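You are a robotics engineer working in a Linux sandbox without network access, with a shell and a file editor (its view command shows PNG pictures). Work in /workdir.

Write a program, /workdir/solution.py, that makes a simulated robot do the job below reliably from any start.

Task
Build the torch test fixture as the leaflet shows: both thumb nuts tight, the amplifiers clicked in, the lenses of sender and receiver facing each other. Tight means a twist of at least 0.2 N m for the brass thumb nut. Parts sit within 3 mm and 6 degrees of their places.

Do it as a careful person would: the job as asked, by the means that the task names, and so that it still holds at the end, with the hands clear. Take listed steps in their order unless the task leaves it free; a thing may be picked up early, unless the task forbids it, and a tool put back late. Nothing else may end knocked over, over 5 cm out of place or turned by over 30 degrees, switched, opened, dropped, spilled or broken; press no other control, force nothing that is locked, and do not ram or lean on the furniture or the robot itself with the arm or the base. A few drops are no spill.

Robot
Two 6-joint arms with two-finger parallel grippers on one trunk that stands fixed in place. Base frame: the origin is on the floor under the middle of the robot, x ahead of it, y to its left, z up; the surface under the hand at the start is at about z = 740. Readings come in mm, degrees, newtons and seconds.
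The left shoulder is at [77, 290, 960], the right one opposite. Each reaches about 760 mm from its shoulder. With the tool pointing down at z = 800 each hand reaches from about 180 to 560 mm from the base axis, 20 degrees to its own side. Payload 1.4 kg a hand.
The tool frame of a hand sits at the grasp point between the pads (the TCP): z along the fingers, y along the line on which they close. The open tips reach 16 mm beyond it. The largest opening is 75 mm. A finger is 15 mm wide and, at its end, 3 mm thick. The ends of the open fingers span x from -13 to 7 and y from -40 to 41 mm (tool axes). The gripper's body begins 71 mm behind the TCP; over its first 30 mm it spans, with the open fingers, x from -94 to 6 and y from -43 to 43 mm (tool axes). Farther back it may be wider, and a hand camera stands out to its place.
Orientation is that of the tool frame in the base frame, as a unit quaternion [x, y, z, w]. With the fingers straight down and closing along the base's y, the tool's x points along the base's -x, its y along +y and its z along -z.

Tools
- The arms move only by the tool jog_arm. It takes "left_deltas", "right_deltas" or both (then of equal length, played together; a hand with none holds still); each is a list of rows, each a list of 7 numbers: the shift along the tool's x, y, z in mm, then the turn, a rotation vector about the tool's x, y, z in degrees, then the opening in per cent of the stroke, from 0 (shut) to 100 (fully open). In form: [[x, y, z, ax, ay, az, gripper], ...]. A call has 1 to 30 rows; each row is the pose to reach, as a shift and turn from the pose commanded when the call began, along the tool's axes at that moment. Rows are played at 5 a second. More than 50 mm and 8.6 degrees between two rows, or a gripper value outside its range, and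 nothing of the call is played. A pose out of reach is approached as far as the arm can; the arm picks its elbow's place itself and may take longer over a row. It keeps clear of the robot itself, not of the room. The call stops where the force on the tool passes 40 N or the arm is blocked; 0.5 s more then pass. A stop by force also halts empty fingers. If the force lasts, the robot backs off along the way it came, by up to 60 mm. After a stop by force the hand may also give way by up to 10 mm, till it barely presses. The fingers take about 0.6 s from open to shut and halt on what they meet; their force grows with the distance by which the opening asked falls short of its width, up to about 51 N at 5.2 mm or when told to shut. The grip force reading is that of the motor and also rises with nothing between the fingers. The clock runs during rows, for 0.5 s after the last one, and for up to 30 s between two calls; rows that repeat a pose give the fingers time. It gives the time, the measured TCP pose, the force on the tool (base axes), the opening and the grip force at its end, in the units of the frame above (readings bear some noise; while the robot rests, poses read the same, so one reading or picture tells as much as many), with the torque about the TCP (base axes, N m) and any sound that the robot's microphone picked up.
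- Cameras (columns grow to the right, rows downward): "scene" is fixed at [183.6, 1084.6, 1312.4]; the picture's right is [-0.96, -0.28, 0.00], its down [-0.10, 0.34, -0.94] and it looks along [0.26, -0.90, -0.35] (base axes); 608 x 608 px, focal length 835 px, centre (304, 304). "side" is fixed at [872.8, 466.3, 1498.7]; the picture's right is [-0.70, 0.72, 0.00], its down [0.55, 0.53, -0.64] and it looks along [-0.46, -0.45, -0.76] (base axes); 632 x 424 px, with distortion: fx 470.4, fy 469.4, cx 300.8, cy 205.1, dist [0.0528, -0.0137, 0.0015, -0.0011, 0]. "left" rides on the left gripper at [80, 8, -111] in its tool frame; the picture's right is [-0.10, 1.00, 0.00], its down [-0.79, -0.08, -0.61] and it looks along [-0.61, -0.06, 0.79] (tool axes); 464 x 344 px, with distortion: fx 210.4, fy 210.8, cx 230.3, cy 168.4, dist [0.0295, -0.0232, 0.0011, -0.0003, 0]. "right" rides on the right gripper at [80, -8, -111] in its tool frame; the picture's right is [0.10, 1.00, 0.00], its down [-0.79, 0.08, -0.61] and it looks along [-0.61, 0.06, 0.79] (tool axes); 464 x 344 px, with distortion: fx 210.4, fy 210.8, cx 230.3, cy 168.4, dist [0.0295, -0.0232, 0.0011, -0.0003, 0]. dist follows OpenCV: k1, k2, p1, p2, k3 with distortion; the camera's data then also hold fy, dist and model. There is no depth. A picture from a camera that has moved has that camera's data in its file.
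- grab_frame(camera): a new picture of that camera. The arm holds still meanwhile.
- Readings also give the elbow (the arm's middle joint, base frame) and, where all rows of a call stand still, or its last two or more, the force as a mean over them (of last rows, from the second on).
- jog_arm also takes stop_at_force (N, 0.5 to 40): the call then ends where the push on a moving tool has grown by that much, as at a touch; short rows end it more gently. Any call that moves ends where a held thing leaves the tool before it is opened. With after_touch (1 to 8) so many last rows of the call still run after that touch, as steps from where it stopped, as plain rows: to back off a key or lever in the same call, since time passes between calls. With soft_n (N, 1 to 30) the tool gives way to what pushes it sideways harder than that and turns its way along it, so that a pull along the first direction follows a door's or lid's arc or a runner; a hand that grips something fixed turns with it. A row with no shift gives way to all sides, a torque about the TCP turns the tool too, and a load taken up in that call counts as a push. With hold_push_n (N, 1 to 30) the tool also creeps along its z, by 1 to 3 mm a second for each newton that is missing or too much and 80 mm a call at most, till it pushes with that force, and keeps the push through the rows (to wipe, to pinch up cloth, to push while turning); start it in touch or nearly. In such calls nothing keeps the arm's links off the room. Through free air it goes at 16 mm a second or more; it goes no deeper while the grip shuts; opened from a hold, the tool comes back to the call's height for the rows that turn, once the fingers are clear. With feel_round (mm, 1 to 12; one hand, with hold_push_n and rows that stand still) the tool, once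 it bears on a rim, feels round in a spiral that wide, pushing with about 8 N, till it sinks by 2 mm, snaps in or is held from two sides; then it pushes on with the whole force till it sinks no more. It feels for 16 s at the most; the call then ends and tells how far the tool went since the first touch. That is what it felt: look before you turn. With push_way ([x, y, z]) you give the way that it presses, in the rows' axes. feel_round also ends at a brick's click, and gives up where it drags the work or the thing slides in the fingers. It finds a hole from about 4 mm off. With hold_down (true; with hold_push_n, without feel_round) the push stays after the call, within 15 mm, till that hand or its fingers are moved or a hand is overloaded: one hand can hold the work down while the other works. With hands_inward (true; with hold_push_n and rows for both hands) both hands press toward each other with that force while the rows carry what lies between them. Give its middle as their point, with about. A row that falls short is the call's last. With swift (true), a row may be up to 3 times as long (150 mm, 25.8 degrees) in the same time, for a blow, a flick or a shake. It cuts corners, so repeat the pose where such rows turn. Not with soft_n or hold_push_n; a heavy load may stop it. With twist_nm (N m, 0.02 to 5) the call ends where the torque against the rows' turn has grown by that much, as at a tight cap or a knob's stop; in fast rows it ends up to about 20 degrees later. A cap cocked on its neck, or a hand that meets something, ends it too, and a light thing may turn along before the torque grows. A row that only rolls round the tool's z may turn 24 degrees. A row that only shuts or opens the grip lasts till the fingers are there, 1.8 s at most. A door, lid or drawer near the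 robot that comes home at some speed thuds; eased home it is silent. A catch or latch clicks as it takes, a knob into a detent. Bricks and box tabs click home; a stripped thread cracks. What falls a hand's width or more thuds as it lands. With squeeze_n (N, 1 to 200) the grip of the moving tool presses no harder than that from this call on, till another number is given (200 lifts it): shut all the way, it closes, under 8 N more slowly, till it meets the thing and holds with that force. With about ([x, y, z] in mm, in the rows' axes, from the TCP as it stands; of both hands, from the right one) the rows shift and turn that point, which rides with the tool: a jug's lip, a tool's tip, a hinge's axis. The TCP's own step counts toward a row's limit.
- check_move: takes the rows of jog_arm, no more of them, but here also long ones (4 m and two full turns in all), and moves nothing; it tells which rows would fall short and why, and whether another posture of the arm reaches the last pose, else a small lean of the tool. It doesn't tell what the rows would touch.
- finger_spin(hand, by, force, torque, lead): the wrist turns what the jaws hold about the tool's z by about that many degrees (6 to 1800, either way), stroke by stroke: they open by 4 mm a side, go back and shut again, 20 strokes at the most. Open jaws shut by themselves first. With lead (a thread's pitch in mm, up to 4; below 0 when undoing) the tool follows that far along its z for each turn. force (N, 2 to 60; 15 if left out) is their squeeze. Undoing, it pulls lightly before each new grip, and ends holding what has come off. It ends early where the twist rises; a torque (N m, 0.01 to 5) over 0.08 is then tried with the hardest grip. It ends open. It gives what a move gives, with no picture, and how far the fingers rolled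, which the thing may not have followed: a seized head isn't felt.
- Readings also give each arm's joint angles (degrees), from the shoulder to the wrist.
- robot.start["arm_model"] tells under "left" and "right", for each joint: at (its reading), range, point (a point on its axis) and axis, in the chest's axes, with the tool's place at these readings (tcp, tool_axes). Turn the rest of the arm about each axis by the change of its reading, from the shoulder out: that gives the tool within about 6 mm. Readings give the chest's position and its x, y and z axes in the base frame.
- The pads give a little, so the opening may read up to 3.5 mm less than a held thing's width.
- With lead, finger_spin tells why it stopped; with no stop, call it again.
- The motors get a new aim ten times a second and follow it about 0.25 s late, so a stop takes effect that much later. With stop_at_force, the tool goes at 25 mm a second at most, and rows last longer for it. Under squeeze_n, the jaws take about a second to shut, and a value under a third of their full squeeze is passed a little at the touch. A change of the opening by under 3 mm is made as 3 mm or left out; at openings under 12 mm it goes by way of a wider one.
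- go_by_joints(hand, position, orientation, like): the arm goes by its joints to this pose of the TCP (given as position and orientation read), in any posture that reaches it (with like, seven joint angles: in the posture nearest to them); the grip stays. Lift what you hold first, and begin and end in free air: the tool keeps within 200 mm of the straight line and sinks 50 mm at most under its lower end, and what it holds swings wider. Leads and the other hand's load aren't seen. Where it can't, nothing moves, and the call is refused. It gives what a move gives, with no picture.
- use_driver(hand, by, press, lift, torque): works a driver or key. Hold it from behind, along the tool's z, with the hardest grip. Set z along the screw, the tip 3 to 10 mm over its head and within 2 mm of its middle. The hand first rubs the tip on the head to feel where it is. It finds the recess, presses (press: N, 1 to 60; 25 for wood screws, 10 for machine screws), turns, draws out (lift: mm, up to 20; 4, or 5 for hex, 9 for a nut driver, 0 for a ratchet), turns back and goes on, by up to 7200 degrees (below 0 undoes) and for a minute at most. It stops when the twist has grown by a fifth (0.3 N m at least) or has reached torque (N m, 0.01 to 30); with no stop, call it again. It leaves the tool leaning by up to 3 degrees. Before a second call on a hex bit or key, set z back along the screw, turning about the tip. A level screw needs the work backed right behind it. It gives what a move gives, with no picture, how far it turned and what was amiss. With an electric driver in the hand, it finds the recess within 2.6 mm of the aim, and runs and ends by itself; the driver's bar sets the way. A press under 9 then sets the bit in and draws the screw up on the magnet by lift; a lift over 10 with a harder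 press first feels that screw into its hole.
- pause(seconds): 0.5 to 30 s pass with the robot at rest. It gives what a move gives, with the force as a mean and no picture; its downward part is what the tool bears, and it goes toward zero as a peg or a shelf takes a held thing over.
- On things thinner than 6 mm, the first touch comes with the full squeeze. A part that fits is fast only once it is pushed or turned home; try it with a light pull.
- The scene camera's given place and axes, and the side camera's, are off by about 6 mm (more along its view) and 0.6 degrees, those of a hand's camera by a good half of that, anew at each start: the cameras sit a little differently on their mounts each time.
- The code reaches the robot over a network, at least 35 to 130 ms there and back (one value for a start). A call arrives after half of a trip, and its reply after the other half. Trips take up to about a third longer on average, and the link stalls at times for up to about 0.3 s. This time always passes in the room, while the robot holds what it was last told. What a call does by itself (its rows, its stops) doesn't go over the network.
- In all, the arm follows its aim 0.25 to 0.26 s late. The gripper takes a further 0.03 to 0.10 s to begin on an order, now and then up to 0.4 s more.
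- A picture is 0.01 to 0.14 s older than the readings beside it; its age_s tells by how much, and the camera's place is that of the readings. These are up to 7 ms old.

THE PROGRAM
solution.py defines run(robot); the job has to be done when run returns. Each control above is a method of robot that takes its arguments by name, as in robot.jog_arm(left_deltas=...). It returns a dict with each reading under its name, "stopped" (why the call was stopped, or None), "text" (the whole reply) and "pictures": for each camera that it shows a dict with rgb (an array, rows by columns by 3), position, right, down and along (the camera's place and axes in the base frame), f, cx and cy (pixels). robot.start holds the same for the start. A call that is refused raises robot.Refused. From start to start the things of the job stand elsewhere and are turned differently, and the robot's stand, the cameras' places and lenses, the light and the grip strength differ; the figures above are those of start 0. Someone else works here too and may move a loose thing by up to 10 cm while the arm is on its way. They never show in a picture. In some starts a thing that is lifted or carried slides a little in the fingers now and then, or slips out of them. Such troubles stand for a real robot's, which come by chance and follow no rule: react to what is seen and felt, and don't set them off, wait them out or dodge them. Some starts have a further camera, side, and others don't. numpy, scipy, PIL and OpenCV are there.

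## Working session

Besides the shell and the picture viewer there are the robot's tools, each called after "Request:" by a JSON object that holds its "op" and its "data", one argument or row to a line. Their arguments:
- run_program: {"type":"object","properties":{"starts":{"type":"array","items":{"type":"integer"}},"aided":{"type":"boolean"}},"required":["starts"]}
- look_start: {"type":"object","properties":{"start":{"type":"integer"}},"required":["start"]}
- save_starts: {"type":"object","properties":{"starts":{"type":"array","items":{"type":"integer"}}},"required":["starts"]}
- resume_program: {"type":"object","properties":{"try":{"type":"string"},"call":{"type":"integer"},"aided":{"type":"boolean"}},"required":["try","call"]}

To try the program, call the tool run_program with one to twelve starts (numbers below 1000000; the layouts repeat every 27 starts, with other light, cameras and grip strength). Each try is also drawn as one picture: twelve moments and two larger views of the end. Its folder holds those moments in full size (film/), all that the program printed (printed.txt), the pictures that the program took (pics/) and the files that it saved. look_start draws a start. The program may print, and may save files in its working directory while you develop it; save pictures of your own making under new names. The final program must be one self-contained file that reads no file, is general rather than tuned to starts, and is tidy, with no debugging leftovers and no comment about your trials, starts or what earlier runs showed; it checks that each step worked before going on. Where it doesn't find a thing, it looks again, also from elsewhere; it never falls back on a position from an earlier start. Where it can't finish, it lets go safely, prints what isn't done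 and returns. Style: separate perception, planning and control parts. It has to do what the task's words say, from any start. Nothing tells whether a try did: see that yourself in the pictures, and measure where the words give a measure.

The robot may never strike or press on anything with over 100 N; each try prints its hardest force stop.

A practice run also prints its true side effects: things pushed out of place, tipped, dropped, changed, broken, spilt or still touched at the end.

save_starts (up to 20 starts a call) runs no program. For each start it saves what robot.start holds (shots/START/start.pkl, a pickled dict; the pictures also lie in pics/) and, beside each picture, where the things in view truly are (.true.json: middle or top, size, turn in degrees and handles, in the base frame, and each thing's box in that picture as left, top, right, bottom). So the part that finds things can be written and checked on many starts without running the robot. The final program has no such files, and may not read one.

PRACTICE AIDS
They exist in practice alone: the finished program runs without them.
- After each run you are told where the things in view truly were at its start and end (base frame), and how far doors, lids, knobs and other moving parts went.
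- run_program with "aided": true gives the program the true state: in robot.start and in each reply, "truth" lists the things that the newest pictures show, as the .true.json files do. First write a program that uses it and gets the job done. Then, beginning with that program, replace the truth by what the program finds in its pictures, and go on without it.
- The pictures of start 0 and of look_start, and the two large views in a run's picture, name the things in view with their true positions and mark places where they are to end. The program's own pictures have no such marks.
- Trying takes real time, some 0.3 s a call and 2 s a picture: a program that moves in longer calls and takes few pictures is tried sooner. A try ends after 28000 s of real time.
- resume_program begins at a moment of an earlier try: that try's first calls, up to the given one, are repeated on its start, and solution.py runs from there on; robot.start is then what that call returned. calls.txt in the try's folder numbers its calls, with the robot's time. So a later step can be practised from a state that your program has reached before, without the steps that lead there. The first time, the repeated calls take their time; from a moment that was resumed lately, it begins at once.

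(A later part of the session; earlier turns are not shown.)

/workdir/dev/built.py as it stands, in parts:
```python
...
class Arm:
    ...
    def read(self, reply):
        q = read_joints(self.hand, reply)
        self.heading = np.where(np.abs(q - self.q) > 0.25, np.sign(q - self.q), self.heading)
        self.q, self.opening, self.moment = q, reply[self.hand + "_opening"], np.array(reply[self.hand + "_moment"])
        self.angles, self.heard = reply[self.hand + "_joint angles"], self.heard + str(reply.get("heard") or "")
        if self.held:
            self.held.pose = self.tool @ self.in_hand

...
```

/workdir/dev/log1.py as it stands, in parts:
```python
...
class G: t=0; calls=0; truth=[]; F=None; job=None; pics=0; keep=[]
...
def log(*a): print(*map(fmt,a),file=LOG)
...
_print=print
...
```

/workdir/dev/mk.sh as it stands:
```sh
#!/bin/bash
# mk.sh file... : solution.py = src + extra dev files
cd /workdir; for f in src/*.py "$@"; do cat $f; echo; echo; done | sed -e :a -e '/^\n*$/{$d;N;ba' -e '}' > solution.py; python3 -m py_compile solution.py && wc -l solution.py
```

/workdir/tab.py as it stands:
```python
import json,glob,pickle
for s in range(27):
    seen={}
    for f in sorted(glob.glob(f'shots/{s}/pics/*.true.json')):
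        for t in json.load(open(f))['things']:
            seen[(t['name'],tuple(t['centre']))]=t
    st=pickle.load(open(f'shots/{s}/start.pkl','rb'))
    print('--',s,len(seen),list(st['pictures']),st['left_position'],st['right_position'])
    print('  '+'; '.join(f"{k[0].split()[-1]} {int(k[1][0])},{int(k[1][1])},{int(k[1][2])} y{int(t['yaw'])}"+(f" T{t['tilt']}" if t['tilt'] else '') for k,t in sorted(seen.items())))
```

```bash
cd /workdir && cat dev/log1.py dev/mock.py dev/lg.sh dev/load.py
```

```text
import pickle,time,traceback
np.set_printoptions(precision=1,suppress=True,linewidth=250)
LOG=open('log.txt','w',buffering=1)
class G: t=0; calls=0; truth=[]; F=None; job=None; pics=0; keep=[]
def fmt(a):
    if isinstance(a,(float,np.floating)): return f'{a:.2f}'.rstrip('0').rstrip('.')
    if isinstance(a,np.ndarray): return '['+' '.join(f'{x:.1f}' if abs(x)<99 else f'{x:.0f}' for x in a.ravel())+']'
    if isinstance(a,(list,tuple)): return '('+' '.join(map(fmt,a))+')'
    return str(a)
def log(*a): print(*map(fmt,a),file=LOG)
def nm(k): return k.name.split()[-1][:4]
def tr(kind,place):
    T=[t for t in G.truth if t['name']==kind.name]
    if not T or G.F is None or place is None: return ''
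    c=apply(place,(3*('beam' in kind.name),0,0)); t=min(T,key=lambda t:np.linalg.norm(np.array(t['centre'])-G.F-c))
    return 'TRUE'+fmt(np.array(t['centre'])-G.F-c)+f" t{t['tilt']}/{angle_between(place[:3,2],EZ):.0f} y{t['yaw']:.0f}"
class Spy:
    def __init__(s,r):
        s.r=r; s.start=r.start; s.Refused=r.Refused; G.truth=r.start.get('truth') or []
        pl=[t for t in G.truth if t['name']=='nest plate']
        if pl and G.F is None: G.F=np.array([pl[0]['centre'][0]+150,pl[0]['centre'][1],0])
    def __getattr__(s,n):
        def f(**k):
            G.calls+=1; r=getattr(s.r,n)(**k); G.t=r.get('time_s',G.t); G.last=r
            if r.get('truth'): G.truth=r['truth']+[t for t in G.truth if t['name'] not in {u['name'] for u in r['truth']}]
            if r.get('heard'): log('   heard',r['heard'],G.t)
            if r.get('stopped'): log('   STOP',r['stopped'][:150],G.t,'call',G.calls)
            return r
        return f
def wrap(cls,name,after=None,before=None):
    holder=cls if isinstance(cls,dict) else cls.__dict__; raw=holder[name]; static=isinstance(raw,staticmethod); f=raw.__func__ if static else raw
    def g(*a,**k):
        pre=before(*a,**k) if before else None
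        r=f(*a,**k)
        if after:
            try: after(r,pre,*a,**k)
            except Exception: log('LOGERR',name,traceback.format_exc()[-300:])
        return r
    if isinstance(cls,dict): cls[name]=g
    else: setattr(cls,name,staticmethod(g) if static else g)
def vdump(v): return dict(png=cv2.imencode('.png',v.raw)[1],free=cv2.imencode('.png',v.free)[1],**{k:getattr(v,k) for k in('focal','middle','lens','pose','given','doubt','camera','located','balance','height','width','posture')})
def bdump(B): return dict(base=B.base,obstacles=[[getattr(o,f) for f in Shape.FIELDS] for o in B.obstacles],parts=[(p.kind.name,p.pose,p.lost,bool(p.seat)) for p in B.parts])
def case(tag,views,**extra):
    G.pics+=1; pickle.dump(dict(views=[vdump(v) for v in views],bench=bdump(G.job.bench),truth=G.truth,F=G.F,t=G.t,**extra),open(f'case_{G.pics:03d}_{tag}.pkl','wb')); return G.pics
def stock(r,pre,W):
    for a in W.arms: log(a.hand,'mount',(a.calibration.camera_in_tool-a.calibration.first_mount)[:3,3],'off',a.calibration.values[:6])
    for p in W.bench.parts: log(' ',nm(p.kind),'LOST' if p.lost else (p.position,p.belief,min(p.lead,99),tr(p.kind,p.pose)))
    log('SET UP',G.t,list(W.eyes.fixed))
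wrap(Workplace,'set_up',stock)
wrap(Eyes,'calibrate',lambda r,pre,E,arm,V:log('calibrate',arm.hand,r,''.join(str(int(v.located)) for v in V),G.t))
wrap(globals(),'find_leaflet',lambda r,pre,V:log('leaflet',r.centre[0],'case',case('survey',V)))
wrap(Workplace,'find',lambda r,pre,W,p,*a:log(' FIND',nm(p.kind),r,p.position if r else '',G.t),lambda W,p,*a:log(' find..',nm(p.kind)))
def sighted(r,pre,E,p,V):
    n=case('sight_'+nm(p.kind),V,index=E.bench.parts.index(p),result=r and r.fit.pose)
    if r is None: return log('  sight none')
    s,a=p.kind.offset(p.pose,r.fit.pose); log(f'  sight#{n}',nm(p.kind),''.join(v.camera[0].upper() if v.located else v.camera[0] for v in V),'b',r.belief,'sh',r.fit.share,'lead',round(min(r.lead,99)),'moved',s,round(a),tr(p.kind,r.fit.pose))
wrap(Eyes,'sight',sighted)
def held(r,pre,E,arm,V):
    n=case('held_'+nm(arm.held.kind),V,index=E.bench.parts.index(arm.held),in_hand=arm.in_hand,mount=arm.calibration.camera_in_tool,result=r)
    log(f'  held#{n}',int(V[0].located),'unseen' if r is None else twist_between(arm.in_hand,r),tr(arm.held.kind,arm.tool@(arm.in_hand if r is None else r)))
wrap(Eyes,'sight_held',held)
wrap(Bench,'move_base',lambda r,pre,B,b:log('  BASE',twist_between(pose(),b)))
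wrap(Job,'work_on',None,lambda J,s:log('==',nm(s.kind),np.array(s.centre[:2]),'t',round(G.t),'call',G.calls))
wrap(Job,'recover',None,lambda J:log(' recover',G.t))
wrap(Hands,'hover_over',lambda r,pre,H,p,s:log(' pick',r.arm.hand,p.position,'cost',r.cost,'tilt',round(tilt_of(r.tool)),'w',r.width))
wrap(Hands,'close_in',lambda r,pre,arm,tool:log('  at grasp',arm.error(tool,PAD_CENTRE)[:3]@tool[:3,:3],arm.error(tool)[3:],'n',G.calls-pre),lambda *a:G.calls)
wrap(Hands,'pick',lambda r,pre,*a:log('  holding',r.opening,G.last.get(r.hand+'_finger_force')))
wrap(Hands,'carry',lambda r,pre,H,arm,home,h:log(' carried',r,'to',home[:3,3],'tilt',round(tilt_of(arm.tool)),'over',arm.held.position[2]-home[2,3]-h))
def trimmed(r,pre,arm,target,point=np.zeros(3),**k): G.trim=(arm.error(target,point),G.calls-pre)
wrap(Arm,'trim',trimmed,lambda *a,**k:G.calls)
wrap(Hands,'peck',lambda r,pre,arm,entry,mouth:log('  peck',int(r),'trim',G.trim[0][[0,1,5]],G.trim[1],'down',G.down,'end',arm.error(entry,mouth),'sag',arm.sag[3:]))
wrap(Arm,'work_down',None,lambda arm,way,f,pt,*a:setattr(G,'down',apply(arm.tool,pt)[2]))
wrap(Hands,'sink',lambda r,pre,arm,seat,entry,mouth:log('  sink',int(r),arm.error(entry,mouth),'of',seat.travel,'n',G.calls-pre),lambda *a:G.calls)
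wrap(Hands,'check_seat',lambda r,pre,H,p,s,V:log(' SEATED',nm(p.kind),*p.kind.offset(H.bench.goal(s),p.pose),tr(p.kind,s.pose)))
wrap(globals(),'plan_stroke',lambda r,pre,*a:log(' strokes',r and (r[0].hand,r[2]-r[3],'tilt',round(tilt_of(r[1])))))
def let_go(arm,opening): G.end=(arm.moment.copy(),arm.opening,arm.tool,(arm.aim-arm.q) if arm.aim is not None else None)
wrap(Arm,'let_go',None,let_go)
wrap(Hands,'stroke',lambda r,pre,H,arm,nut,grasp,a,b:log('  stroke',round(r),'e0',pre,'mom',*G.end[0],'op',G.end[1],'dz',G.end[2][2,3]-(nut.pose@grasp)[2,3],'lead',G.end[3],nut.fastened,round(G.t)),
     lambda H,arm,nut,grasp,a,b:arm.error(nut.pose@pose(rotation=about(2,a))@grasp,PAD_CENTRE)[:3])
_run=run; _init=Job.__init__
def init(s,r): _init(s,r); G.job=s
Job.__init__=init
_print=print
def print(*a,**k):
    _print(*a,**k)
    if not k: log('!!',*a,round(G.t))
def run(robot):
    t=time.process_time()
    try: _run(Spy(robot))
    except Exception: log(traceback.format_exc()[-900:]); _print('CRASH')
    log('END',G.t,'calls',G.calls,'cpu',round(time.process_time()-t))
"""Kinematic stand-in for the robot: runs solution.py in /tmp/mock to catch crashes. usage: mock.py start"""
import sys,os,runpy,time,traceback
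sys.path.insert(0,'/workdir/dev')
from p1 import *
import built
class Refused(Exception): pass
class Mock:
    Refused=Refused
    def __init__(m,s):
        m.st=start(s); _,m.B,m.F=fake(s); m.B.obstacles=m.B.obstacles[:1]; m.spun=0; m.heard=None; m.t=0; m.calls=0; m.rng=np.random.default_rng(0)
        m.q={h:read_joints(h,m.st) for h in HANDS}; m.aim={h:m.q[h].copy() for h in HANDS}; m.op={h:75. for h in HANDS}; m.held={h:None for h in HANDS}
        m.mount={h:inverse(shifted(tool_at(m.q[h]),foot(h)))@View(m.st['pictures'][h]).given for h in HANDS}
        m.start=dict(m.st,truth=[p.t for p in m.B.parts])
    def tool(m,h): return inverse(m.F)@shifted(tool_at(m.q[h]+[.5,-.7,.6,1,-1,.5]),foot(h))
    def reply(m):
        r=dict(time_s=m.t,stopped=None,text='',pictures={}); m.calls+=1
        for h in HANDS:
            q=m.q[h]; P,_,T=chain(q); s=-HANDS[h]
            r.update({h+'_position':(T[:3,3]+foot(h)).tolist(),h+'_orientation':Rotation.from_matrix(T[:3,:3]).as_quat().tolist(),h+'_elbow':(P[2]+foot(h)).tolist(),h+'_opening':m.op[h],h+'_finger_force':50.*bool(m.held[h]),h+'_contact_force':[0,0,0],h+'_moment':[0,0,0],h+'_joint angles':[s*q[0],q[1],0,q[2],q[3],90+s*q[4],s*q[5]]})
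        return r
    def step(m,h,aim,grip):
        d=drag(m.q[h]); m.aim[h]=aim; e=aim-m.q[h]; m.q[h]=m.q[h]+np.sign(e)*np.maximum(np.abs(e)-d,0)*[1,1,1,.45,.45,.45]; T=m.tool(h)
        if m.held[h] and grip>m.op[h]+1:
            p=m.held[h][0]; m.held[h]=None; R=p.pose[:3,:3]; k=np.argmax(np.abs(R[2])); p.pose=pose(p.position,swing(R[:,k]*np.sign(R[2,k]),EZ)@R)
            near=[s for s in leaflet_steps() if s.kind is p.kind and np.linalg.norm(s.centre-p.position)<20]
            if near: p.pose=pose(near[0].centre,p.pose[:3,:3])
            else:
                l=levelled(p.kind,p.pose,m.B.shape(p)); p.pose=p.pose if l is None else l
        if not m.held[h]:
            if grip<m.op[h]-3:
                for p in m.B.parts:
                    y=np.linspace(-m.op[h]/2,m.op[h]/2,151); inside=np.any([p.kind.shape.at(p.pose).distance(apply(T,np.c_[0*y+x,y,0*y+z]))<0 for x in (-4,2) for z in (4,13)],0)
                    if inside.any():
                        w=np.ptp(y[inside]) if inside.mean()<.98 else 30
                        if grip<w: m.held[h]=(p,shifted(inverse(T)@p.pose,(0,-(y[inside].max()+y[inside].min())/2,0))); grip=w
                        break
            m.op[h]=grip
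        if m.held[h]: m.held[h][0].pose=T@m.held[h][1]
    def jog_arm(m,**k):
        for h in HANDS:
            if h+'_deltas' in k:
                R=np.array(k[h+'_deltas']); T0=tool_at(m.aim[h]); D=pose(R[:,:3],turn(R[:,3:6])); P=np.r_[[pose()],D]; S=twist_between(P[:-1],P[1:]); f=3 if k.get('swift') else 1
                if len(R)>30 or np.linalg.norm(S[:,:3],axis=1).max()>50*f or np.linalg.norm(S[:,3:],axis=1).max()>8.6*f: raise Refused('row')
                for d,g in list(zip(D,R[:,6]))+[(D[-1],R[-1,6])]*2: m.step(h,joints_for(T0@d),g*.75)
        m.t+=len(R)*.2+.6; r=m.reply(); h=[h for h in HANDS if h+'_deltas' in k][0]
        if k.get('twist_nm'):
            m.spun+=1
            if m.spun%4==0: r['stopped']='the twist has grown'
        if m.held[h] and m.held[h][0].kind is AMPLIFIER and m.held[h][0].position[2]<768: r['heard']='snap'
        return r
    def pause(m,seconds): m.t+=seconds; return m.reply()
    def go_by_joints(m,hand,position,orientation,like=None):
        m.step(hand,joints_for(pose(position-foot(hand),Rotation.from_quat(orientation).as_matrix())),m.op[hand]); m.t+=3; return m.reply()
    def grab_frame(m,camera):
        p=dict(m.st['pictures'][camera]); v=View(p)
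        if camera in HANDS:
            G=shifted(tool_at(m.q[camera]),foot(camera))@m.mount[camera]; p.update(position=G[:3,3],right=G[:3,0],down=G[:3,1],along=G[:3,2]); v.pose=m.tool(camera)@m.mount[camera]
        else: v.pose=inverse(m.F)@v.given
        S=m.B.shape(); px=np.mgrid[:v.height,:v.width][::-1].reshape(2,-1).T.astype(float); rays=v.rays(px)
        i=np.concatenate([S.cast(v.eye,r)[1] for r in np.array_split(rays,8)]); C=np.array(list(COLOURS.values()),float); C[0]=90
        im=np.where(i[:,None]>=0,C[S.material[i]],150).reshape(v.height,v.width,3)
        for h in HANDS:
            c=apply(m.tool(h),gripper_balls(h,m.op[h]))
            for k in range(3):
                for sel in ((PIECES==k)&(gripper_balls(h,0)[:,2]>-25),(PIECES==k)&(gripper_balls(h,0)[:,2]<-15)):
                    if sel.any(): a=silhouette(v,c[sel],RADII[sel],0)[...,None]/255; im=im*(1-a)+30*a
        p['rgb']=np.clip(cv2.GaussianBlur(im,(0,0),.7)+m.rng.normal(size=im.shape)*2,0,255).astype(np.uint8); m.calls+=1
        return dict(pictures={camera:p},truth=[dict(name=q.kind.name,centre=apply(m.F@q.pose,(3*('beam' in q.kind.name),0,0)),tilt=round(angle_between(q.pose[:3,2],EZ)),yaw=0) for q in m.B.parts])
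if __name__=='__main__':
    D='/tmp/mock'+sys.argv[1]; os.system('rm -rf '+D); os.makedirs(D); os.chdir(D); m=Mock(int(sys.argv[1])); t=time.time()
    try: runpy.run_path('/workdir/solution.py')['run'](m)
    except Exception: print(traceback.format_exc()[-900:])
    print('mock time',round(m.t),'calls',m.calls,'wall',round(time.time()-t))
#!/bin/bash
sed 's/np.True_/1/g; s/np.False_/0/g; s/np.float64//g; s/array//g; s/  */ /g; s/\[ /[/g; s/ \]/]/g; s/ {}//; s/999999*[0-9]//g; s/000000*[0-9]//g' "$@"
import glob,sys,types
src=''.join(open(f).read()+'\n\n' for f in sorted(glob.glob('/workdir/src/*.py')))
open('/workdir/dev/built.py','w').write(src)
sys.path.insert(0,'/workdir/dev')
from built import *
from geo import pics,sheet,start,pickle,json
def overlay(v,E,s=3,col=(255,0,255),im=None):
    if im is None: im=cv2.resize(v.raw,None,fx=s,fy=s,interpolation=cv2.INTER_CUBIC)
    P=E.points if hasattr(E,'points') else E
    for u in v.project(P): cv2.circle(im,tuple(np.round(((u+.5)*s-.5)*16).astype(int).tolist()),12,col,-1,cv2.LINE_AA,4)
    return im
```

```bash
cd /workdir && export OMP_NUM_THREADS=1 && mkdir -p bak/src_0715 && cp src/* bak/src_0715/ && dev/mk.sh dev/log1.py && (timeout 560 python3 dev/mock.py 0 | tail -20); dev/lg.sh /tmp/mock0/log.txt | head -120
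```

```text
2436 solution.py
Trying again: the buffer does not sit in its place
Trying again: the buffer does not sit in its place
Trying again: the buffer does not sit in its place
Trying again: the buffer is nowhere to be seen
Trying again: the buffer is nowhere to be seen
Trying again: the buffer is nowhere to be seen
Trying again: the buffer is nowhere to be seen
Trying again: the buffer is nowhere to be seen
Trying again: the buffer is nowhere to be seen
Trying again: the buffer is nowhere to be seen
Trying again: the buffer is nowhere to be seen
Trying again: the buffer is nowhere to be seen
Stopping: the buffer could not be fitted
Not done: buffer, buffer, buffer, nest plate, brass thumb nut, brass thumb nut, fibre amplifier, fibre amplifier, head nest, barrel holder, setting gauge, acrylic post, acrylic post, beam receiver, beam sender
mock time 3041 calls 1687 wall 488
calibrate left True 11111111 43
calibrate right True 11111111 79
leaflet [317 158 867] case 1
left mount [-0.2 -0.0 -1.5] off [0.3 -0.5 0.4 1.0 -1.0 0.4]
right mount [-0.2 0.0 -1.5] off [0.4 -0.6 0.6 1.0 -1.0 0.5]
 plat ([-150 0.0 764] 1.79 99 TRUE[-0.0 -0.0 -0.2] t0/0 y0)
 nest ([-150 143 762] 1.7 99 TRUE[-0.1 0.0 -0.0] t0/0 y0)
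 send ([105 -209 752] 1.41 30.26 TRUE[0.3 -0.0 -0.0] t90/90 y0)
 ampl ([-188 -305 752] 1.69 0.62 TRUE[-0.0 0.1 -0.3] t94/87 y0)
 ampl ([-146 -298 753] 1.5 0.29 TRUE[-0.1 0.0 -0.3] t80/80 y0)
 nut ([-60.1 200 757] 1.72 60.3 TRUE[0.1 0.1 -0.0] t0/0 y0)
 nut ([-222 216 753] 1.21 24.56 TRUE[-0.5 -0.2 -0.0] t90/90 y0)
 buff ([23.0 270 758] 1.78 99 TRUE[0.0 0.1 -0.0] t0/0 y0)
 buff ([-97.0 -64.9 758] 1.75 99 TRUE[-0.0 -0.1 -0.0] t0/0 y0)
 buff ([-155 237 758] 1.77 99 TRUE[-0.1 0.1 -0.0] t0/0 y0)
 buff ([-85.1 -132 758] 1.53 99 TRUE[0.1 -0.0 -0.0] t0/0 y0)
 gaug ([-18.0 -174 794] 1.86 99 TRUE[-0.0 -0.0 -0.0] t0/0 y0)
 rece ([62.9 -317 757] 1.67 18.23 TRUE[0.1 -0.2 -0.1] t67/69 y0)
 hold ([39.0 199 784] 1.56 99 TRUE[-0.0 0.0 -0.0] t0/0 y0)
 post ([-103 -337 749] 1.95 99 TRUE[-0.1 -0.2 0.1] t90/90 y0)
 post ([-145 -185 781] 1.96 99 TRUE[-0.2 -0.1 0.0] t0/0 y0)
SET UP 79 (scene side)
== buff [-1.0 -35.0] t 79 call 43
 sight#2 buff Rss b 1.67 sh 0.88 lead 99 moved [-0.0 0.1 0.0] 0 TRUE[0.1 -0.1 -0.0] t0/0 y0
 pick right [-85.1 -132 758] cost 2.04 tilt 20 w 16
 at grasp [0.6 -0.0 0.5] [-0.0 0.0 -0.0] n 2
 held#3 1 [-0.2 -0.0 0.1 0.0 -0.5 -0.0] TRUE[-0.1 -0.3 -0.0] t1/1 y0
 holding 15.31 None
 held#4 1 [0.2 -0.0 -0.4 0.1 0.4 -0.0] TRUE[0.1 0.1 -0.2] t0/0 y0
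 carried True to [-1.0 -35.0 772] tilt 20 over 13.84
 peck 1 trim [-0.1 0.0 -0.0] 0 down 792.45 end [2.5 -1.6 7.5 -0.2 -1.2 -0.4] sag [0.0 0.0 0.0]
 sink 1 [9.6 2.7 42.0 0.8 -2.8 -0.1] of 31 n 1
 sight#5 buff Rss b 1.64 sh 0.88 lead 99 moved [-0.1 -0.1 0.1] 1 TRUE[0.1 0.1 -0.1] t0/1 y0
 SEATED buff [-0.1 -0.1 0.1] 1.08 TRUE[0.0 0.0 0.0] t0/0 y0
== buff [33.0 115] t 106 call 66
 sight#6 buff Lss b 1.65 sh 0.87 lead 99 moved [0.0 0.0 0.0] 0 TRUE[-0.1 0.1 -0.0] t0/0 y0
 pick left [-155 237 758] cost 2.17 tilt 25 w 16
 at grasp [0.5 -0.0 0.3] [0.0 0.1 -0.0] n 2
 held#7 1 [-0.1 -0.1 0.2 0.1 0.4 -0.1] TRUE[-0.3 0.2 0.1] t1/1 y0
 holding 15.49 None
 held#8 1 [0.1 0.0 -0.2 0.1 0.1 -0.0] TRUE[-0.0 -0.0 0.0] t1/1 y0
 carried True to [33.0 115 772] tilt 26 over 14.35
 peck 1 trim [-0.1 -0.0 -0.0] 0 down 792.55 end [2.2 -3.6 8.7 -1.0 -0.8 -0.4] sag [0.0 0.0 0.0]
 sink 1 [14.9 -7.7 44.7 -1.9 -3.7 -0.1] of 31 n 1
 sight#9 buff Lss b 0.53 sh 0.41 lead 99 moved [-14.6 7.4 0.0] 0 TRUE[0.2 -0.1 -13.8] t0/0 y0
 sight#10 buff L b 0.47 sh 0.34 lead 99 moved [-14.4 7.4 0.0] 0 TRUE[0.1 -0.0 -13.8] t0/0 y0
 sight#11 buff LL b 0.41 sh 0.36 lead 99 moved [-14.4 7.4 0.0] 0 TRUE[0.1 0.0 -13.8] t0/0 y0
 sight#12 buff LLL b 0.34 sh 0.36 lead 99 moved [-14.4 7.4 -0.0] 0 TRUE[0.1 -0.0 -13.8] t0/0 y0
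!! Trying again: the buffer does not sit in its place 151
 recover 150.6
== buff [33.0 115] t 154 call 99
 find.. buff
 sight#13 buff L b 0.5 sh 0.4 lead 99 moved [0.0 0.1 0.0] 0 TRUE[0.2 -0.1 -13.8] t0/0 y0
 sight#14 buff LL b 0.39 sh 0.4 lead 99 moved [0.0 0.1 0.0] 0 TRUE[0.2 -0.1 -13.8] t0/0 y0
 sight#15 buff LLL b 0.42 sh 0.4 lead 99 moved [0.0 0.1 0.0] 0 TRUE[0.1 -0.1 -13.8] t0/0 y0
 FIND buff False 244.8
 sight#16 buff Lss b 1.63 sh 0.9 lead 99 moved [0.0 -0.0 0.0] 0 TRUE[0.0 0.1 -0.0] t0/0 y0
 pick left [23.0 270 758] cost 2.17 tilt 25 w 16
 at grasp [0.8 0.0 0.7] [-0.0 -0.0 -0.0] n 2
 held#17 1 [0.0 -0.1 -0.2 0.1 -0.3 -0.0] TRUE[0.2 0.1 -0.2] t1/1 y0
 holding 15.49 None
 held#18 1 [0.2 -0.0 -0.1 0.0 0.3 -0.0] TRUE[0.5 -0.1 -0.2] t1/1 y0
 carried True to [33.0 115 772] tilt 26 over 14.16
 peck 1 trim [-0.1 -0.0 -0.0] 0 down 792.55 end [2.0 -3.4 8.6 -1.1 -1.0 -0.4] sag [0.0 0.0 0.0]
 sink 1 [14.3 -7.5 44.5 -2.0 -3.9 -0.1] of 31 n 1
 sight#19 buff Lss b 0.55 sh 0.4 lead 99 moved [-14.2 7.4 0.0] 0 TRUE[-0.1 -0.0 -13.8] t0/0 y0
 sight#20 buff L b 0.54 sh 0.36 lead 99 moved [-14.5 7.5 0.0] 0 TRUE[0.1 -0.1 -13.8] t0/0 y0
 sight#21 buff LL b 0.43 sh 0.33 lead 99 moved [-14.4 7.4 0.0] 0 TRUE[0.1 -0.0 -13.8] t0/0 y0
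 sight#22 buff LLL b 0.36 sh 0.31 lead 99 moved [-14.4 7.4 -0.0] 0 TRUE[0.0 -0.1 -13.7] t0/0 y0
!! Trying again: the buffer does not sit in its place 286
 recover 286
== buff [33.0 115] t 290 call 181
 find.. buff
 sight#23 buff L b 0.47 sh 0.38 lead 99 moved [-0.3 0.0 -0.0] 0 TRUE[0.1 -0.1 -13.8] t0/0 y0
 sight#24 buff LL b 0.36 sh 0.35 lead 99 moved [-0.2 -0.1 -0.0] 0 TRUE[-0.0 0.0 -13.7] t0/0 y0
 sight#25 buff LLL b 0.41 sh 0.34 lead 99 moved [-0.2 -0.0 -0.0] 0 TRUE[-0.0 -0.0 -13.7] t0/0 y0
 FIND buff False 380.2
 find.. buff
 sight#26 buff L b 0.49 sh 0.38 lead 99 moved [-0.1 -0.1 -0.0] 0 TRUE[0.1 -0.1 -13.8] t0/0 y0
 sight#27 buff LL b 0.37 sh 0.35 lead 99 moved [-0.0 -0.3 -0.0] 0 TRUE[-0.0 0.1 -13.8] t0/0 y0
 sight#28 buff LLL b 0.41 sh 0.35 lead 99 moved [-0.0 -0.2 -0.0] 0 TRUE[-0.0 -0.0 -13.7] t0/0 y0
 FIND buff False 473
 sight#29 buff Lss b 1.65 sh 0.86 lead 99 moved [-0.0 -0.0 -0.0] 0 TRUE[-0.0 -0.0 -0.0] t0/0 y0
 pick left [-97.0 -65.0 758] cost 2.2 tilt 25 w 16
 at grasp [0.7 0.3 0.8] [0.1 0.1 0.0] n 3
 held#30 1 [-0.0 -0.1 -0.2 0.1 -0.0 -0.0] TRUE[0.2 0.1 -0.2] t1/1 y0
 holding 15.49 None
 held#31 1 [0.1 0.0 0.0 -0.0 0.1 0.0] TRUE[0.1 -0.0 -0.1] t1/1 y0
 carried True to [33.0 115 772] tilt 26 over 14.11
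 peck 1 trim [-0.0 0.1 0.0] 0 down 792.55 end [2.1 -3.4 8.6 -1.0 -0.8 -0.4] sag [0.0 0.0 0.0]
 sink 1 [14.7 -7.5 44.6 -1.9 -3.7 -0.1] of 31 n 1
 sight#32 buff Lss b 0.55 sh 0.41 lead 99 moved [-14.3 7.4 0.0] 0 TRUE[0.3 -0.2 -13.8] t0/0 y0
 sight#33 buff L b 0.54 sh 0.35 lead 99 moved [-14.5 7.5 0.0] 0 TRUE[0.1 -0.1 -13.8] t0/0 y0
 sight#34 buff LL b 0.46 sh 0.33 lead 99 moved [-14.4 7.4 0.0] 0 TRUE[0.1 -0.0 -13.8] t0/0 y0
 sight#35 buff LLL b 0.36 sh 0.31 lead 99 moved [-14.3 7.5 -0.0] 0 TRUE[0.0 -0.1 -13.7] t0/0 y0
!! Trying again: the buffer does not sit in its place 516
 recover 516
== buff [33.0 115] t 520 call 314
 find.. buff
 FIND buff False 594
 find.. buff
 sight#36 buff L b 0.5 sh 0.38 lead 99 moved [-0.2 0.0 0.0] 0 TRUE[0.0 -0.1 -13.8] t0/0 y0
 sight#37 buff LL b 0.35 sh 0.35 lead 99 moved [-0.1 -0.1 -0.0] 0 TRUE[0.3 -0.1 -13.8] t0/0 y0
 sight#38 buff LLL b 0.37 sh 0.35 lead 99 moved [-0.1 -0.0 -0.0] 0 TRUE[0.3 -0.2 -13.7] t0/0 y0
 FIND buff False 689
 find.. buff
 sight#39 buff L b 0.49 sh 0.38 lead 99 moved [-0.2 -0.1 -0.0] 0 TRUE[0.1 -0.1 -13.8] t0/0 y0
 sight#40 buff LL b 0.4 sh 0.35 lead 99 moved [-0.1 -0.2 -0.0] 0 TRUE[0.3 -0.1 -13.7] t0/0 y0
 sight#41 buff LLL b 0.42 sh 0.35 lead 99 moved [-0.1 -0.1 -0.0] 0 TRUE[0.3 -0.2 -13.7] t0/0 y0
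 FIND buff False 781.8
!! Trying again: the buffer is nowhere to be seen 782
 recover 781.8
== buff [33.0 115] t 785 call 462
 find.. buff
 sight#42 buff L b 0.5 sh 0.38 lead 99 moved [-0.1 -0.1 -0.0] 0 TRUE[0.0 -0.1 -13.8] t0/0 y0
 sight#43 buff LL b 0.4 sh 0.35 lead 99 moved [-0.1 -0.2 -0.0] 0 TRUE[0.3 -0.1 -13.7] t0/0 y0
 sight#44 buff LLL b 0.42 sh 0.35 lead 99 moved [-0.0 -0.1 -0.0] 0 TRUE[0.3 -0.2 -13.7] t0/0 y0
 FIND buff False 878
 find.. buff
 sight#45 buff L b 0.51 sh 0.38 lead 99 moved [-0.1 -0.1 0.0] 0 TRUE[0.1 -0.1 -13.8] t0/0 y0
```

```bash
cd /workdir && python3 - <<'E'
s=open('dev/log1.py').read()
s=s.replace("""    if not k: log('!!',*a,round(G.t))
""","""    if not k: log('!!',*a,round(G.t))
    G.troubles+=str(a[0]).startswith('Trying')
    if G.troubles>=MAXTROUBLE or G.t>MAXT: raise KeyError('dev cap')
""").replace("class G: t=0;","MAXTROUBLE,MAXT=4,3000\nclass G: troubles=0; t=0;")
s=s.replace("except Exception: log(traceback.format_exc()[-900:]); _print('CRASH')","except Exception as e: log(traceback.format_exc()[-900:] if 'dev cap' not in str(e) else 'CAP'); _print('CRASH' if 'dev cap' not in str(e) else 'CAP')")
open('dev/log1.py','w').write(s)
E
dev/mk.sh dev/log1.py; python3 tab.py | head -40
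```

```text
2439 solution.py
-- 0 16 ['scene', 'right', 'left', 'side'] [308.8, 129.8, 965.0] [369.7, -224.9, 965.7]
  post 415,-225,781 y-173; post 457,-377,749 y99 T90; holder 599,159,784 y-32; receiver 622,-357,753 y152 T67; sender 662,-249,752 y175 T90; nut 337,176,753 y-92 T90; nut 500,160,757 y118; buffer 405,197,758 y-108; buffer 463,-105,758 y111; buffer 475,-172,758 y-26; buffer 583,230,758 y-21; amplifier 372,-345,752 y-71 T94; amplifier 414,-338,753 y130 T80; nest 410,103,762 y-90; plate 410,-40,764 y-90; gauge 542,-214,794 y-109
-- 1 16 ['scene', 'right', 'left', 'side'] [276.9, 442.4, 963.8] [303.0, -133.7, 965.2]
  post 683,-294,749 y87 T90; post 689,-323,749 y97 T90; holder 601,184,784 y-107; receiver 345,-67,757 y46 T17; sender 355,-377,757 y42 T27; nut 468,159,757 y-164; nut 649,33,750 y105 T7; buffer 347,180,750 y179; buffer 535,123,758 y-2; buffer 544,213,750 y93; buffer 593,100,758 y-122; amplifier 345,-295,752 y172 T88; amplifier 554,-342,755 y-101 T90; nest 410,53,762 y-90; plate 410,-90,764 y-90; gauge 470,-361,794 y-13
-- 2 16 ['scene', 'right', 'left', 'side'] [266.1, 71.4, 964.8] [309.7, -244.0, 1015.6]
  post 289,-319,781 y-111; post 376,-184,781 y91; holder 618,167,761 y-90 T90; receiver 435,-393,758 y13 T20; sender 418,-277,761 y96; nut 400,210,753 y11 T90; nut 561,-135,753 y83 T90; buffer 245,6,750 y-133; buffer 252,-79,750 y-70; buffer 371,-120,758 y108; buffer 448,93,758 y-89; amplifier 247,-276,751 y98 T73; amplifier 558,-264,751 y-76 T72; nest 354,50,762 y-93; plate 310,-90,764 y-90; gauge 338,-282,794 y2
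-- 3 16 ['scene', 'right', 'left', 'side'] [323.8, 89.4, 965.6] [285.6, -169.6, 1025.6]
  post 427,-282,781 y28; post 576,-328,781 y140; holder 575,224,784 y92; receiver 533,-262,761 y0; sender 387,-326,761 y-3; nut 404,98,757 y-169; nut 502,242,757 y-121; buffer 298,167,750 y-47; buffer 394,215,758 y89; buffer 433,143,758 y-59; buffer 603,-27,750 y107; amplifier 304,-272,754 y-163 T95; amplifier 487,-306,755 y156 T90; nest 312,102,762 y28; plate 360,-40,764 y-90; gauge 325,-179,794 y-21
-- 4 16 ['scene', 'right', 'left', 'side'] [297.8, 262.8, 1006.0] [266.5, -46.1, 965.9]
  post 289,-102,781 y161; post 389,-161,781 y11; holder 458,399,784 y114; receiver 559,-114,753 y140; sender 451,-155,761 y-85; nut 304,327,757 y122; nut 554,181,749 y-164; buffer 241,82,747 y86 T90; buffer 365,360,758 y-117; buffer 520,422,747 y-18 T90; buffer 563,298,747 y92 T90; amplifier 247,-45,752 y132 T81; amplifier 374,58,755 y110 T90; nest 346,260,762 y-76; plate 310,110,764 y-90; gauge 304,-171,794 y-77
-- 5 16 ['scene', 'right', 'left', 'side'] [329.3, 221.2, 965.3] [263.6, -57.7, 1013.4]
  post 374,-189,781 y66; post 485,-185,781 y57; holder 412,246,784 y-69; receiver 395,-274,761 y-10; sender 219,-119,761 y110; nut 499,-18,750 y-7 T7; nut 532,288,749 y-134 T180; buffer 214,239,758 y-99; buffer 310,183,758 y-102; buffer 313,143,758 y-109; buffer 348,222,758 y-124; amplifier 319,-115,755 y124 T90; amplifier 322,41,755 y-88 T90; nest 224,155,762 y146; plate 260,10,764 y-90; gauge 227,-240,794 y-35
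-- 6 16 ['scene', 'right', 'left', 'side'] [272.0, 286.1, 965.2] [269.3, 29.3, 965.8]
  post 342,-64,781 y-143; post 547,158,749 y126 T90; holder 285,251,784 y145; receiver 323,35,761 y34; sender 189,-123,756 y-80 T90; nut 403,416,753 y-4 T90; nut 489,313,757 y18; buffer 193,351,747 y90 T90; buffer 196,197,750 y-128; buffer 411,271,758 y139; buffer 462,394,758 y115; amplifier 372,-145,755 y-135 T90; amplifier 421,-110,755 y-97 T90; nest 212,272,762 y109; plate 260,110,764 y-90; gauge 536,-6,756 y90 T90
-- 7 16 ['scene', 'right', 'left', 'side'] [262.7, 66.3, 968.4] [321.4, -232.4, 1028.5]
  post 310,-394,773 y-106; post 339,-356,781 y-74; holder 498,121,784 y29; receiver 619,-308,752 y8 T90; sender 509,-290,761 y28; nut 301,-46,750 y-168 T7; nut 415,199,757 y-17; buffer 314,172,758 y-63; buffer 416,-138,758 y132; buffer 439,112,758 y-55; buffer 604,189,750 y124; amplifier 301,-301,753 y64 T76; amplifier 391,-392,752 y157 T76; nest 321,58,762 y44; plate 360,-90,764 y-90; gauge 652,-148,777 y-115 T60
-- 8 16 ['scene', 'right', 'left', 'side'] [331.7, 215.1, 965.2] [254.2, -90.7, 1009.2]
  post 357,-168,781 y40; post 640,-76,749 y96 T90; holder 577,277,784 y-44; receiver 481,-191,761 y-151; sender 348,-305,752 y102 T90; nut 392,221,757 y126; nut 424,46,757 y-147; buffer 422,92,758 y81; buffer 424,261,758 y-177; buffer 502,223,758 y85; buffer 503,310,750 y-15; amplifier 298,150,752 y-68 T104; amplifier 420,-279,755 y166 T90; nest 360,153,762 y-90; plate 360,10,764 y-90; gauge 654,-361,757 y-94 T90
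-- 9 16 ['scene', 'right', 'left', 'side'] [320.1, 234.8, 965.2] [300.4, -392.8, 962.6]
  post 411,-8,781 y179; post 532,-103,781 y-1; holder 522,335,784 y-72; receiver 613,-117,753 y-166; sender 371,-113,761 y-46; nut 394,221,757 y-25; nut 627,114,749 y106 T180; buffer 294,244,747 y91 T90; buffer 299,327,750 y20; buffer 428,41,758 y109; buffer 578,251,758 y142; amplifier 294,33,751 y-75 T103; amplifier 295,128,751 y79 T70; nest 521,251,762 y-69; plate 360,60,764 y-90; gauge 426,-199,794 y50
-- 10 16 ['scene', 'right', 'left', 'side'] [248.1, 479.0, 1012.2] [317.3, -91.9, 965.8]
  post 365,-283,781 y117; post 428,-317,781 y81; holder 443,234,784 y-115; receiver 384,-234,761 y-167; sender 568,-217,761 y17; nut 552,130,757 y53; nut 653,246,749 y111; buffer 342,80,747 y-99 T90; buffer 390,176,758 y57; buffer 499,245,758 y-125; buffer 610,128,758 y11; amplifier 375,-343,752 y-144 T79; amplifier 464,-222,755 y65 T90; nest 431,111,762 y154; plate 410,-40,764 y-90; gauge 547,-325,794 y-10
-- 11 16 ['scene', 'right', 'left', 'side'] [328.8, 221.3, 965.0] [320.4, -92.1, 966.1]
  post 247,-157,773 y-4; post 386,-168,781 y-124; holder 503,327,784 y96; receiver 243,-8,757 y147 T27; sender 562,-136,753 y-103 T67; nut 246,272,749 y-58; nut 466,267,757 y116; buffer 356,292,758 y25; buffer 370,143,758 y14; buffer 418,336,758 y-122; buffer 530,234,758 y-143; amplifier 320,-247,752 y131 T82; amplifier 524,-218,755 y62 T90; nest 249,-77,758 y-169 T27; plate 310,60,764 y-90; gauge 436,-135,794 y129
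-- 12 16 ['scene', 'right', 'left', 'side'] [320.2, 230.9, 964.2] [268.8, -53.0, 965.7]
  post 487,-109,781 y-37; post 653,131,773 y180; holder 723,240,761 y92 T90; receiver 534,-247,757 y126 T18; sender 341,-170,756 y130 T24; nut 351,353,750 y-134 T7; nut 612,358,752 y166 T51; buffer 348,-2,750 y0; buffer 348,194,750 y114; buffer 407,313,758 y151; buffer 476,264,758 y158; amplifier 468,22,755 y91 T90; amplifier 489,-196,755 y92 T90; nest 410,203,762 y-90; plate 410,60,764 y-90; gauge 375,-87,794 y-105
-- 13 16 ['scene', 'right', 'left', 'side'] [292.0, 157.7, 999.8] [255.7, -89.1, 1003.6]
  post 463,-208,781 y-44; post 612,-368,749 y88 T90; holder 639,240,784 y31; receiver 369,-170,761 y35; sender 590,-208,761 y-89; nut 470,34,757 y-114; nut 476,223,757 y18; buffer 392,262,747 y-5 T90; buffer 426,261,750 y93; buffer 440,143,758 y-130; buffer 648,47,750 y152; amplifier 344,-273,752 y-45 T98; amplifier 453,-327,755 y38 T90; nest 402,90,762 y100; plate 410,-40,764 y-90; gauge 405,-243,794 y-169
-- 14 16 ['scene', 'right', 'left', 'side'] [286.3, 275.3, 964.9] [309.5, -365.7, 961.2]
  post 400,-222,749 y64 T90; post 517,-113,781 y-118; holder 656,327,761 y-84 T90; receiver 294,101,757 y-137 T22; sender 419,19,761 y167; nut 296,360,749 y-19; nut 453,345,757 y56; buffer 302,270,750 y5; buffer 374,243,758 y-141; buffer 394,373,758 y-67; buffer 430,291,758 y96; amplifier 322,-35,755 y78 T90; amplifier 444,-68,755 y-38 T90; nest 522,330,762 y-53; plate 360,110,764 y-90; gauge 376,-152,794 y77
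-- 15 16 ['scene', 'right', 'left', 'side'] [322.5, 233.2, 1014.8] [266.1, -51.5, 965.4]
  post 296,-227,773 y-34; post 422,-181,781 y173; holder 663,223,761 y95 T90; receiver 449,-254,761 y127; sender 516,-300,752 y-102 T90; nut 448,273,757 y141; nut 487,224,757 y-25; buffer 299,171,750 y-37; buffer 406,278,758 y-87; buffer 419,181,758 y-18; buffer 550,231,758 y-173; amplifier 336,-198,755 y-76 T90; amplifier 387,-103,755 y-163 T90; nest 365,198,762 y83; plate 360,10,764 y-90; gauge 376,-348,756 y3 T90
-- 16 16 ['scene', 'right', 'left', 'side'] [299.5, 151.8, 1011.0] [266.8, -461.3, 962.6]
  post 415,-215,781 y58; post 435,-169,781 y57; holder 632,147,784 y11; receiver 473,-142,761 y-178; sender 465,-315,761 y164; nut 471,62,757 y-71; nut 543,175,757 y20; buffer 350,44,750 y-80; buffer 472,2,758 y9; buffer 472,124,758 y149; buffer 518,276,750 y115; amplifier 351,-91,752 y-102 T108; amplifier 396,-266,755 y-4 T90; nest 410,103,762 y-90; plate 410,-40,764 y-90; gauge 521,-318,794 y19
-- 17 16 ['scene', 'right', 'left', 'side'] [287.2, 171.2, 1019.0] [315.1, -108.3, 965.6]
  post 431,-216,781 y-45; post 568,-280,781 y83; holder 439,183,784 y16; receiver 325,-127,752 y-162 T90; sender 343,-297,752 y41 T90; nut 555,126,757 y-136; nut 662,132,753 y-106 T90; buffer 350,246,750 y-3; buffer 405,259,750 y-115; buffer 463,34,758 y180; buffer 487,270,747 y-7 T90; amplifier 566,-339,753 y-153 T76; amplifier 653,61,752 y148 T97; nest 439,120,762 y-90; plate 410,-40,764 y-90; gauge 480,-251,794 y-52
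-- 18 16 ['scene', 'right', 'left', 'side'] [278.6, 283.7, 996.7] [309.6, -370.4, 964.9]
  post 396,-59,781 y89; post 445,-88,781 y43; holder 618,378,784 y162; receiver 367,-147,761 y-68; sender 469,140,761 y170; nut 449,384,757 y20; nut 589,294,757 y-178; buffer 342,191,750 y-158; buffer 369,421,747 y-6 T90; buffer 407,361,758 y83; buffer 521,318,758 y-144; amplifier 501,-141,755 y-173 T90; amplifier 515,-93,755 y46 T90; nest 517,391,762 y57; plate 410,110,764 y-90; gauge 534,-246,760 y-178 T86
-- 19 16 ['scene', 'right', 'left', 'side'] [310.3, 117.1, 967.2] [256.2, -468.6, 1012.8]
  post 498,-435,752 y9 T85; post 653,-289,773 y-17; holder 629,187,784 y-21; receiver 578,-253,761 y100; sender 481,-301,761 y129; nut 434,171,757 y-65; nut 600,82,757 y-1; buffer 415,118,758 y0; buffer 433,73,758 y-175; buffer 474,211,750 y-172; buffer 492,67,758 y-84; amplifier 374,-280,755 y5 T90; amplifier 657,-200,751 y73 T109; nest 347,103,758 y117 T23; plate 410,-90,764 y-90; gauge 375,-211,794 y103
```

Request:
{"op": "run_program", "data": {
  "starts": [0,3],
  "aided": true
}}

```text
start 0: the program crashed; ended at 1637 s after 856 calls; force stops 0; side effects: fx amp1 is still touched; picture: runs/018_start0/film.png
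truly, at the start (base frame, mm): buffer middle [475.0, -172.0, 758.0], turned -26.0 degrees; buffer middle [463.0, -105.0, 758.0], turned 111.0 degrees; buffer middle [583.0, 230.0, 758.0], turned -21.0 degrees; buffer middle [405.0, 197.0, 758.0], turned -108.0 degrees; nest plate middle [410.0, -40.0, 764.0], turned -90.0 degrees; barrel holder middle [599.0, 159.0, 784.0], turned -32.0 degrees; head nest middle [410.0, 103.0, 762.0], turned -90.0 degrees; setting gauge middle [542.0, -214.0, 794.0], turned -109.0 degrees; acrylic post middle [415.0, -225.0, 781.0], turned -173.0 degrees; beam sender middle [662.0, -249.0, 752.0], turned 175.0 degrees; acrylic post middle [457.0, -377.0, 749.0], turned 99.0 degrees; beam receiver middle [622.0, -357.0, 753.0], turned 152.0 degrees; brass thumb nut middle [337.0, 176.0, 753.0], turned -92.0 degrees; brass thumb nut middle [500.0, 160.0, 757.0], turned 118.0 degrees; fibre amplifier middle [414.0, -338.0, 753.0], turned 130.0 degrees; fibre amplifier middle [372.0, -345.0, 752.0], turned -71.0 degrees
truly, at the end (base frame, mm): buffer middle [558.0, -76.0, 772.0], turned -11.0 degrees; buffer middle [558.0, 75.0, 772.0], turned 8.0 degrees; buffer middle [592.0, 75.0, 772.0], turned -111.0 degrees; nest plate middle [575.0, 0.0, 786.0], turned -90.0 degrees; barrel holder middle [599.0, 159.0, 784.0], turned -32.0 degrees; head nest middle [410.0, 103.0, 762.0], turned -90.0 degrees; setting gauge middle [542.0, -214.0, 794.0], turned -109.0 degrees; acrylic post middle [415.0, -225.0, 781.0], turned -173.0 degrees; beam sender middle [662.0, -249.0, 752.0], turned 175.0 degrees; acrylic post middle [457.0, -377.0, 749.0], turned 99.0 degrees; beam receiver middle [622.0, -357.0, 753.0], turned 152.0 degrees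; brass thumb nut middle [592.0, -75.0, 799.0], turned 10.0 degrees; brass thumb nut middle [558.0, 75.0, 799.0], turned 61.0 degrees; fibre amplifier middle [414.0, -342.0, 752.0], turned 128.0 degrees; fibre amplifier middle [510.0, -28.0, 782.0], turned -90.0 degrees; fixture kit board middle [500.0, -40.0, 750.0], turned -90.0 degrees
on
    self.hands.deliver(arm, seat)
    ~~~~~~~~~~~~~~~~~~^^^^^^^^^^^
  File "solution.py", line 2093, in deliver
    return self.fit(arm, seat, inverse(goal) @ home) if is_seat else self.set_down(arm, home)
           ~~~~~~~~^^^^^^^^^^^^^^^^^^^^^^^^^^^^^^^^^
  File "solution.py", line 2136, in fit
    if self.peck(arm, entry, mouth) and self.sink(arm, seat, entry, mouth):
       ~~~~~~~~~^^^^^^^^^^^^^^^^^^^
  File "solution.py", line 2380, in g
    r=f(*a,**k)
  File "solution.py", line 2152, in peck
    arm.reach(shifted(entry, 5 * slope), mouth, 6)
    ~~~~~~~~~^^^^^^^^^^^^^^^^^^^^^^^^^^^^^^^^^^^^^
  File "solution.py", line 1807, in reach
    self.glide([q if np.linalg.norm(miss) < 2.2 else self.posture_for(target, point)], speed)
    ~~~~~~~~~~^^^^^^^^^^^^^^^^^^^^^^^^^^^^^^^^^^^^^^^^^^^^^^^^^^^^^^^^^^^^^^^^^^^^^^^^^^^^^^^
  File "solution.py", line 1788, in glide
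    raise Stopped("the arm did not arrive")
<run_path>.Stopped: the arm did not arrive

During handling of the above exception, another exception occurred:

Traceback (most recent call last):
  File "solution.py", line 2437, in run
    try: _run(Spy(robot))
         ~~~~^^^^^^^^^^^^
  File "solution.py", line 2335, in run
    job.build()
    ~~~~~~~~~^^
  File "solution.py", line 2318, in build
    print("Trying again:", trouble)
    ~~~~~^^^^^^^^^^^^^^^^^^^^^^^^^^
  File "solution.py", line 2434, in print
    if G.troubles>=MAXTROUBLE or G.t>MAXT: raise KeyError('dev cap')
                                           ^^^^^^^^^^^^^^^^^^^^^^^^^
KeyError: 'dev cap'

During handling of the above exception, another exception occurred:

Traceback (most recent call last):
  File "solution.py", line 2438, in run
    except Exception as e: log(traceback.format_exc()[-900:] if 'dev cap' not in str(e) else 'CAP'); _print('CRASH' if 'dev cap' not in str(e) else 'CAP')
                           ~~~^^^^^^^^^^^^^^^^^^^^^^^^^^^^^^^^^^^^^^^^^^^^^^^^^^^^^^^^^^^^^^^^^^^^^
  File "solution.py", line 2356, in log
    def log(*a): print(*map(fmt,a),file=LOG)
                 ~~~~~^^^^^^^^^^^^^^^^^^^^^^
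  File "solution.py", line 2434, in print
    if G.troubles>=MAXTROUBLE or G.t>MAXT: raise KeyError('dev cap')
                                           ^^^^^^^^^^^^^^^^^^^^^^^^^
KeyError: 'dev cap'

start 3: the program crashed; ended at 508 s after 206 calls; force stops 0; side effects: none; picture: runs/018_start3/film.png
truly, at the start (base frame, mm): buffer middle [603.0, -27.0, 750.0], turned 107.0 degrees; buffer middle [394.0, 215.0, 758.0], turned 89.0 degrees; buffer middle [433.0, 143.0, 758.0], turned -59.0 degrees; buffer middle [298.0, 167.0, 750.0], turned -47.0 degrees; nest plate middle [360.0, -40.0, 764.0], turned -90.0 degrees; barrel holder middle [575.0, 224.0, 784.0], turned 92.0 degrees; head nest middle [312.0, 102.0, 762.0], turned 28.0 degrees; setting gauge middle [325.0, -179.0, 794.0], turned -21.0 degrees; acrylic post middle [576.0, -328.0, 781.0], turned 140.0 degrees; beam sender middle [387.0, -326.0, 761.0], turned -3.0 degrees; acrylic post middle [427.0, -282.0, 781.0], turned 28.0 degrees; beam receiver middle [533.0, -262.0, 761.0], turned 0.0 degrees; brass thumb nut middle [404.0, 98.0, 757.0], turned -169.0 degrees; brass thumb nut middle [502.0, 242.0, 757.0], turned -121.0 degrees; fibre amplifier middle [304.0, -272.0, 754.0], turned -163.0 degrees; fibre amplifier middle [487.0, -306.0, 755.0], turned 156.0 degrees
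truly, at the end (base frame, mm): buffer middle [603.0, -27.0, 750.0], turned 107.0 degrees; buffer middle [415.0, -15.0, 758.0], turned 63.0 degrees; buffer middle [543.0, 75.0, 772.0], turned 47.0 degrees; buffer middle [509.0, -75.0, 772.0], turned 53.0 degrees; nest plate middle [360.0, -40.0, 764.0], turned -90.0 degrees; barrel holder middle [575.0, 224.0, 784.0], turned 92.0 degrees; head nest middle [312.0, 102.0, 762.0], turned 28.0 degrees; setting gauge middle [325.0, -179.0, 794.0], turned -21.0 degrees; acrylic post middle [576.0, -328.0, 781.0], turned 140.0 degrees; beam sender middle [387.0, -326.0, 761.0], turned -3.0 degrees; acrylic post middle [427.0, -282.0, 781.0], turned 28.0 degrees; beam receiver middle [533.0, -262.0, 761.0], turned 0.0 degrees; brass thumb nut middle [404.0, 98.0, 757.0], turned -169.0 degrees; brass thumb nut middle [502.0, 242.0, 757.0], turned -121.0 degrees; fibre amplifier middle [304.0, -273.0, 753.0], turned -163.0 degrees; fibre amplifier middle [487.0, -306.0, 755.0], turned 156.0 degrees
 commanded pose is now the measured one
Trying again: the buffer does not sit in its place
Traceback (most recent call last):
  File "solution.py", line 2316, in build
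    self.work_on(seat)
    ~~~~~~~~~~~~^^^^^^
  File "solution.py", line 2380, in g
    r=f(*a,**k)
  File "solution.py", line 2289, in work_on
    self.hands.deliver(arm, seat)
    ~~~~~~~~~~~~~~~~~~^^^^^^^^^^^
  File "solution.py", line 2093, in deliver
    return self.fit(arm, seat, inverse(goal) @ home) if is_seat else self.set_down(arm, home)
           ~~~~~~~~^^^^^^^^^^^^^^^^^^^^^^^^^^^^^^^^^
  File "solution.py", line 2138, in fit
    return self.check_seat(part, seat, self.eyes.look_round(arm))
           ~~~~~~~~~~~~~~~^^^^^^^^^^^^^^^^^^^^^^^^^^^^^^^^^^^^^^^
  File "solution.py", line 2380, in g
    r=f(*a,**k)
  File "solution.py", line 2200, in check_seat
    raise Trouble(f"the {part.kind.name} does not sit in its place")
<run_path>.Trouble: the buffer does not sit in its place

During handling of the above exception, another exception occurred:

Traceback (most recent call last):
  File "solution.py", line 2437, in run
    try: _run(Spy(robot))
         ~~~~^^^^^^^^^^^^
  File "solution.py", line 2335, in run
    job.build()
    ~~~~~~~~~^^
  File "solution.py", line 2318, in build
    print("Trying again:", trouble)
    ~~~~~^^^^^^^^^^^^^^^^^^^^^^^^^^
  File "solution.py", line 2434, in print
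    if G.troubles>=MAXTROUBLE or G.t>MAXT: raise KeyError('dev cap')
                                           ^^^^^^^^^^^^^^^^^^^^^^^^^
KeyError: 'dev cap'

During handling of the above exception, another exception occurred:

Traceback (most recent call last):
  File "solution.py", line 2438, in run
    except Exception as e: log(traceback.format_exc()[-900:] if 'dev cap' not in str(e) else 'CAP'); _print('CRASH' if 'dev cap' not in str(e) else 'CAP')
                           ~~~^^^^^^^^^^^^^^^^^^^^^^^^^^^^^^^^^^^^^^^^^^^^^^^^^^^^^^^^^^^^^^^^^^^^^
  File "solution.py", line 2356, in log
    def log(*a): print(*map(fmt,a),file=LOG)
                 ~~~~~^^^^^^^^^^^^^^^^^^^^^^
  File "solution.py", line 2434, in print
    if G.troubles>=MAXTROUBLE or G.t>MAXT: raise KeyError('dev cap')
                                           ^^^^^^^^^^^^^^^^^^^^^^^^^
KeyError: 'dev cap'
```

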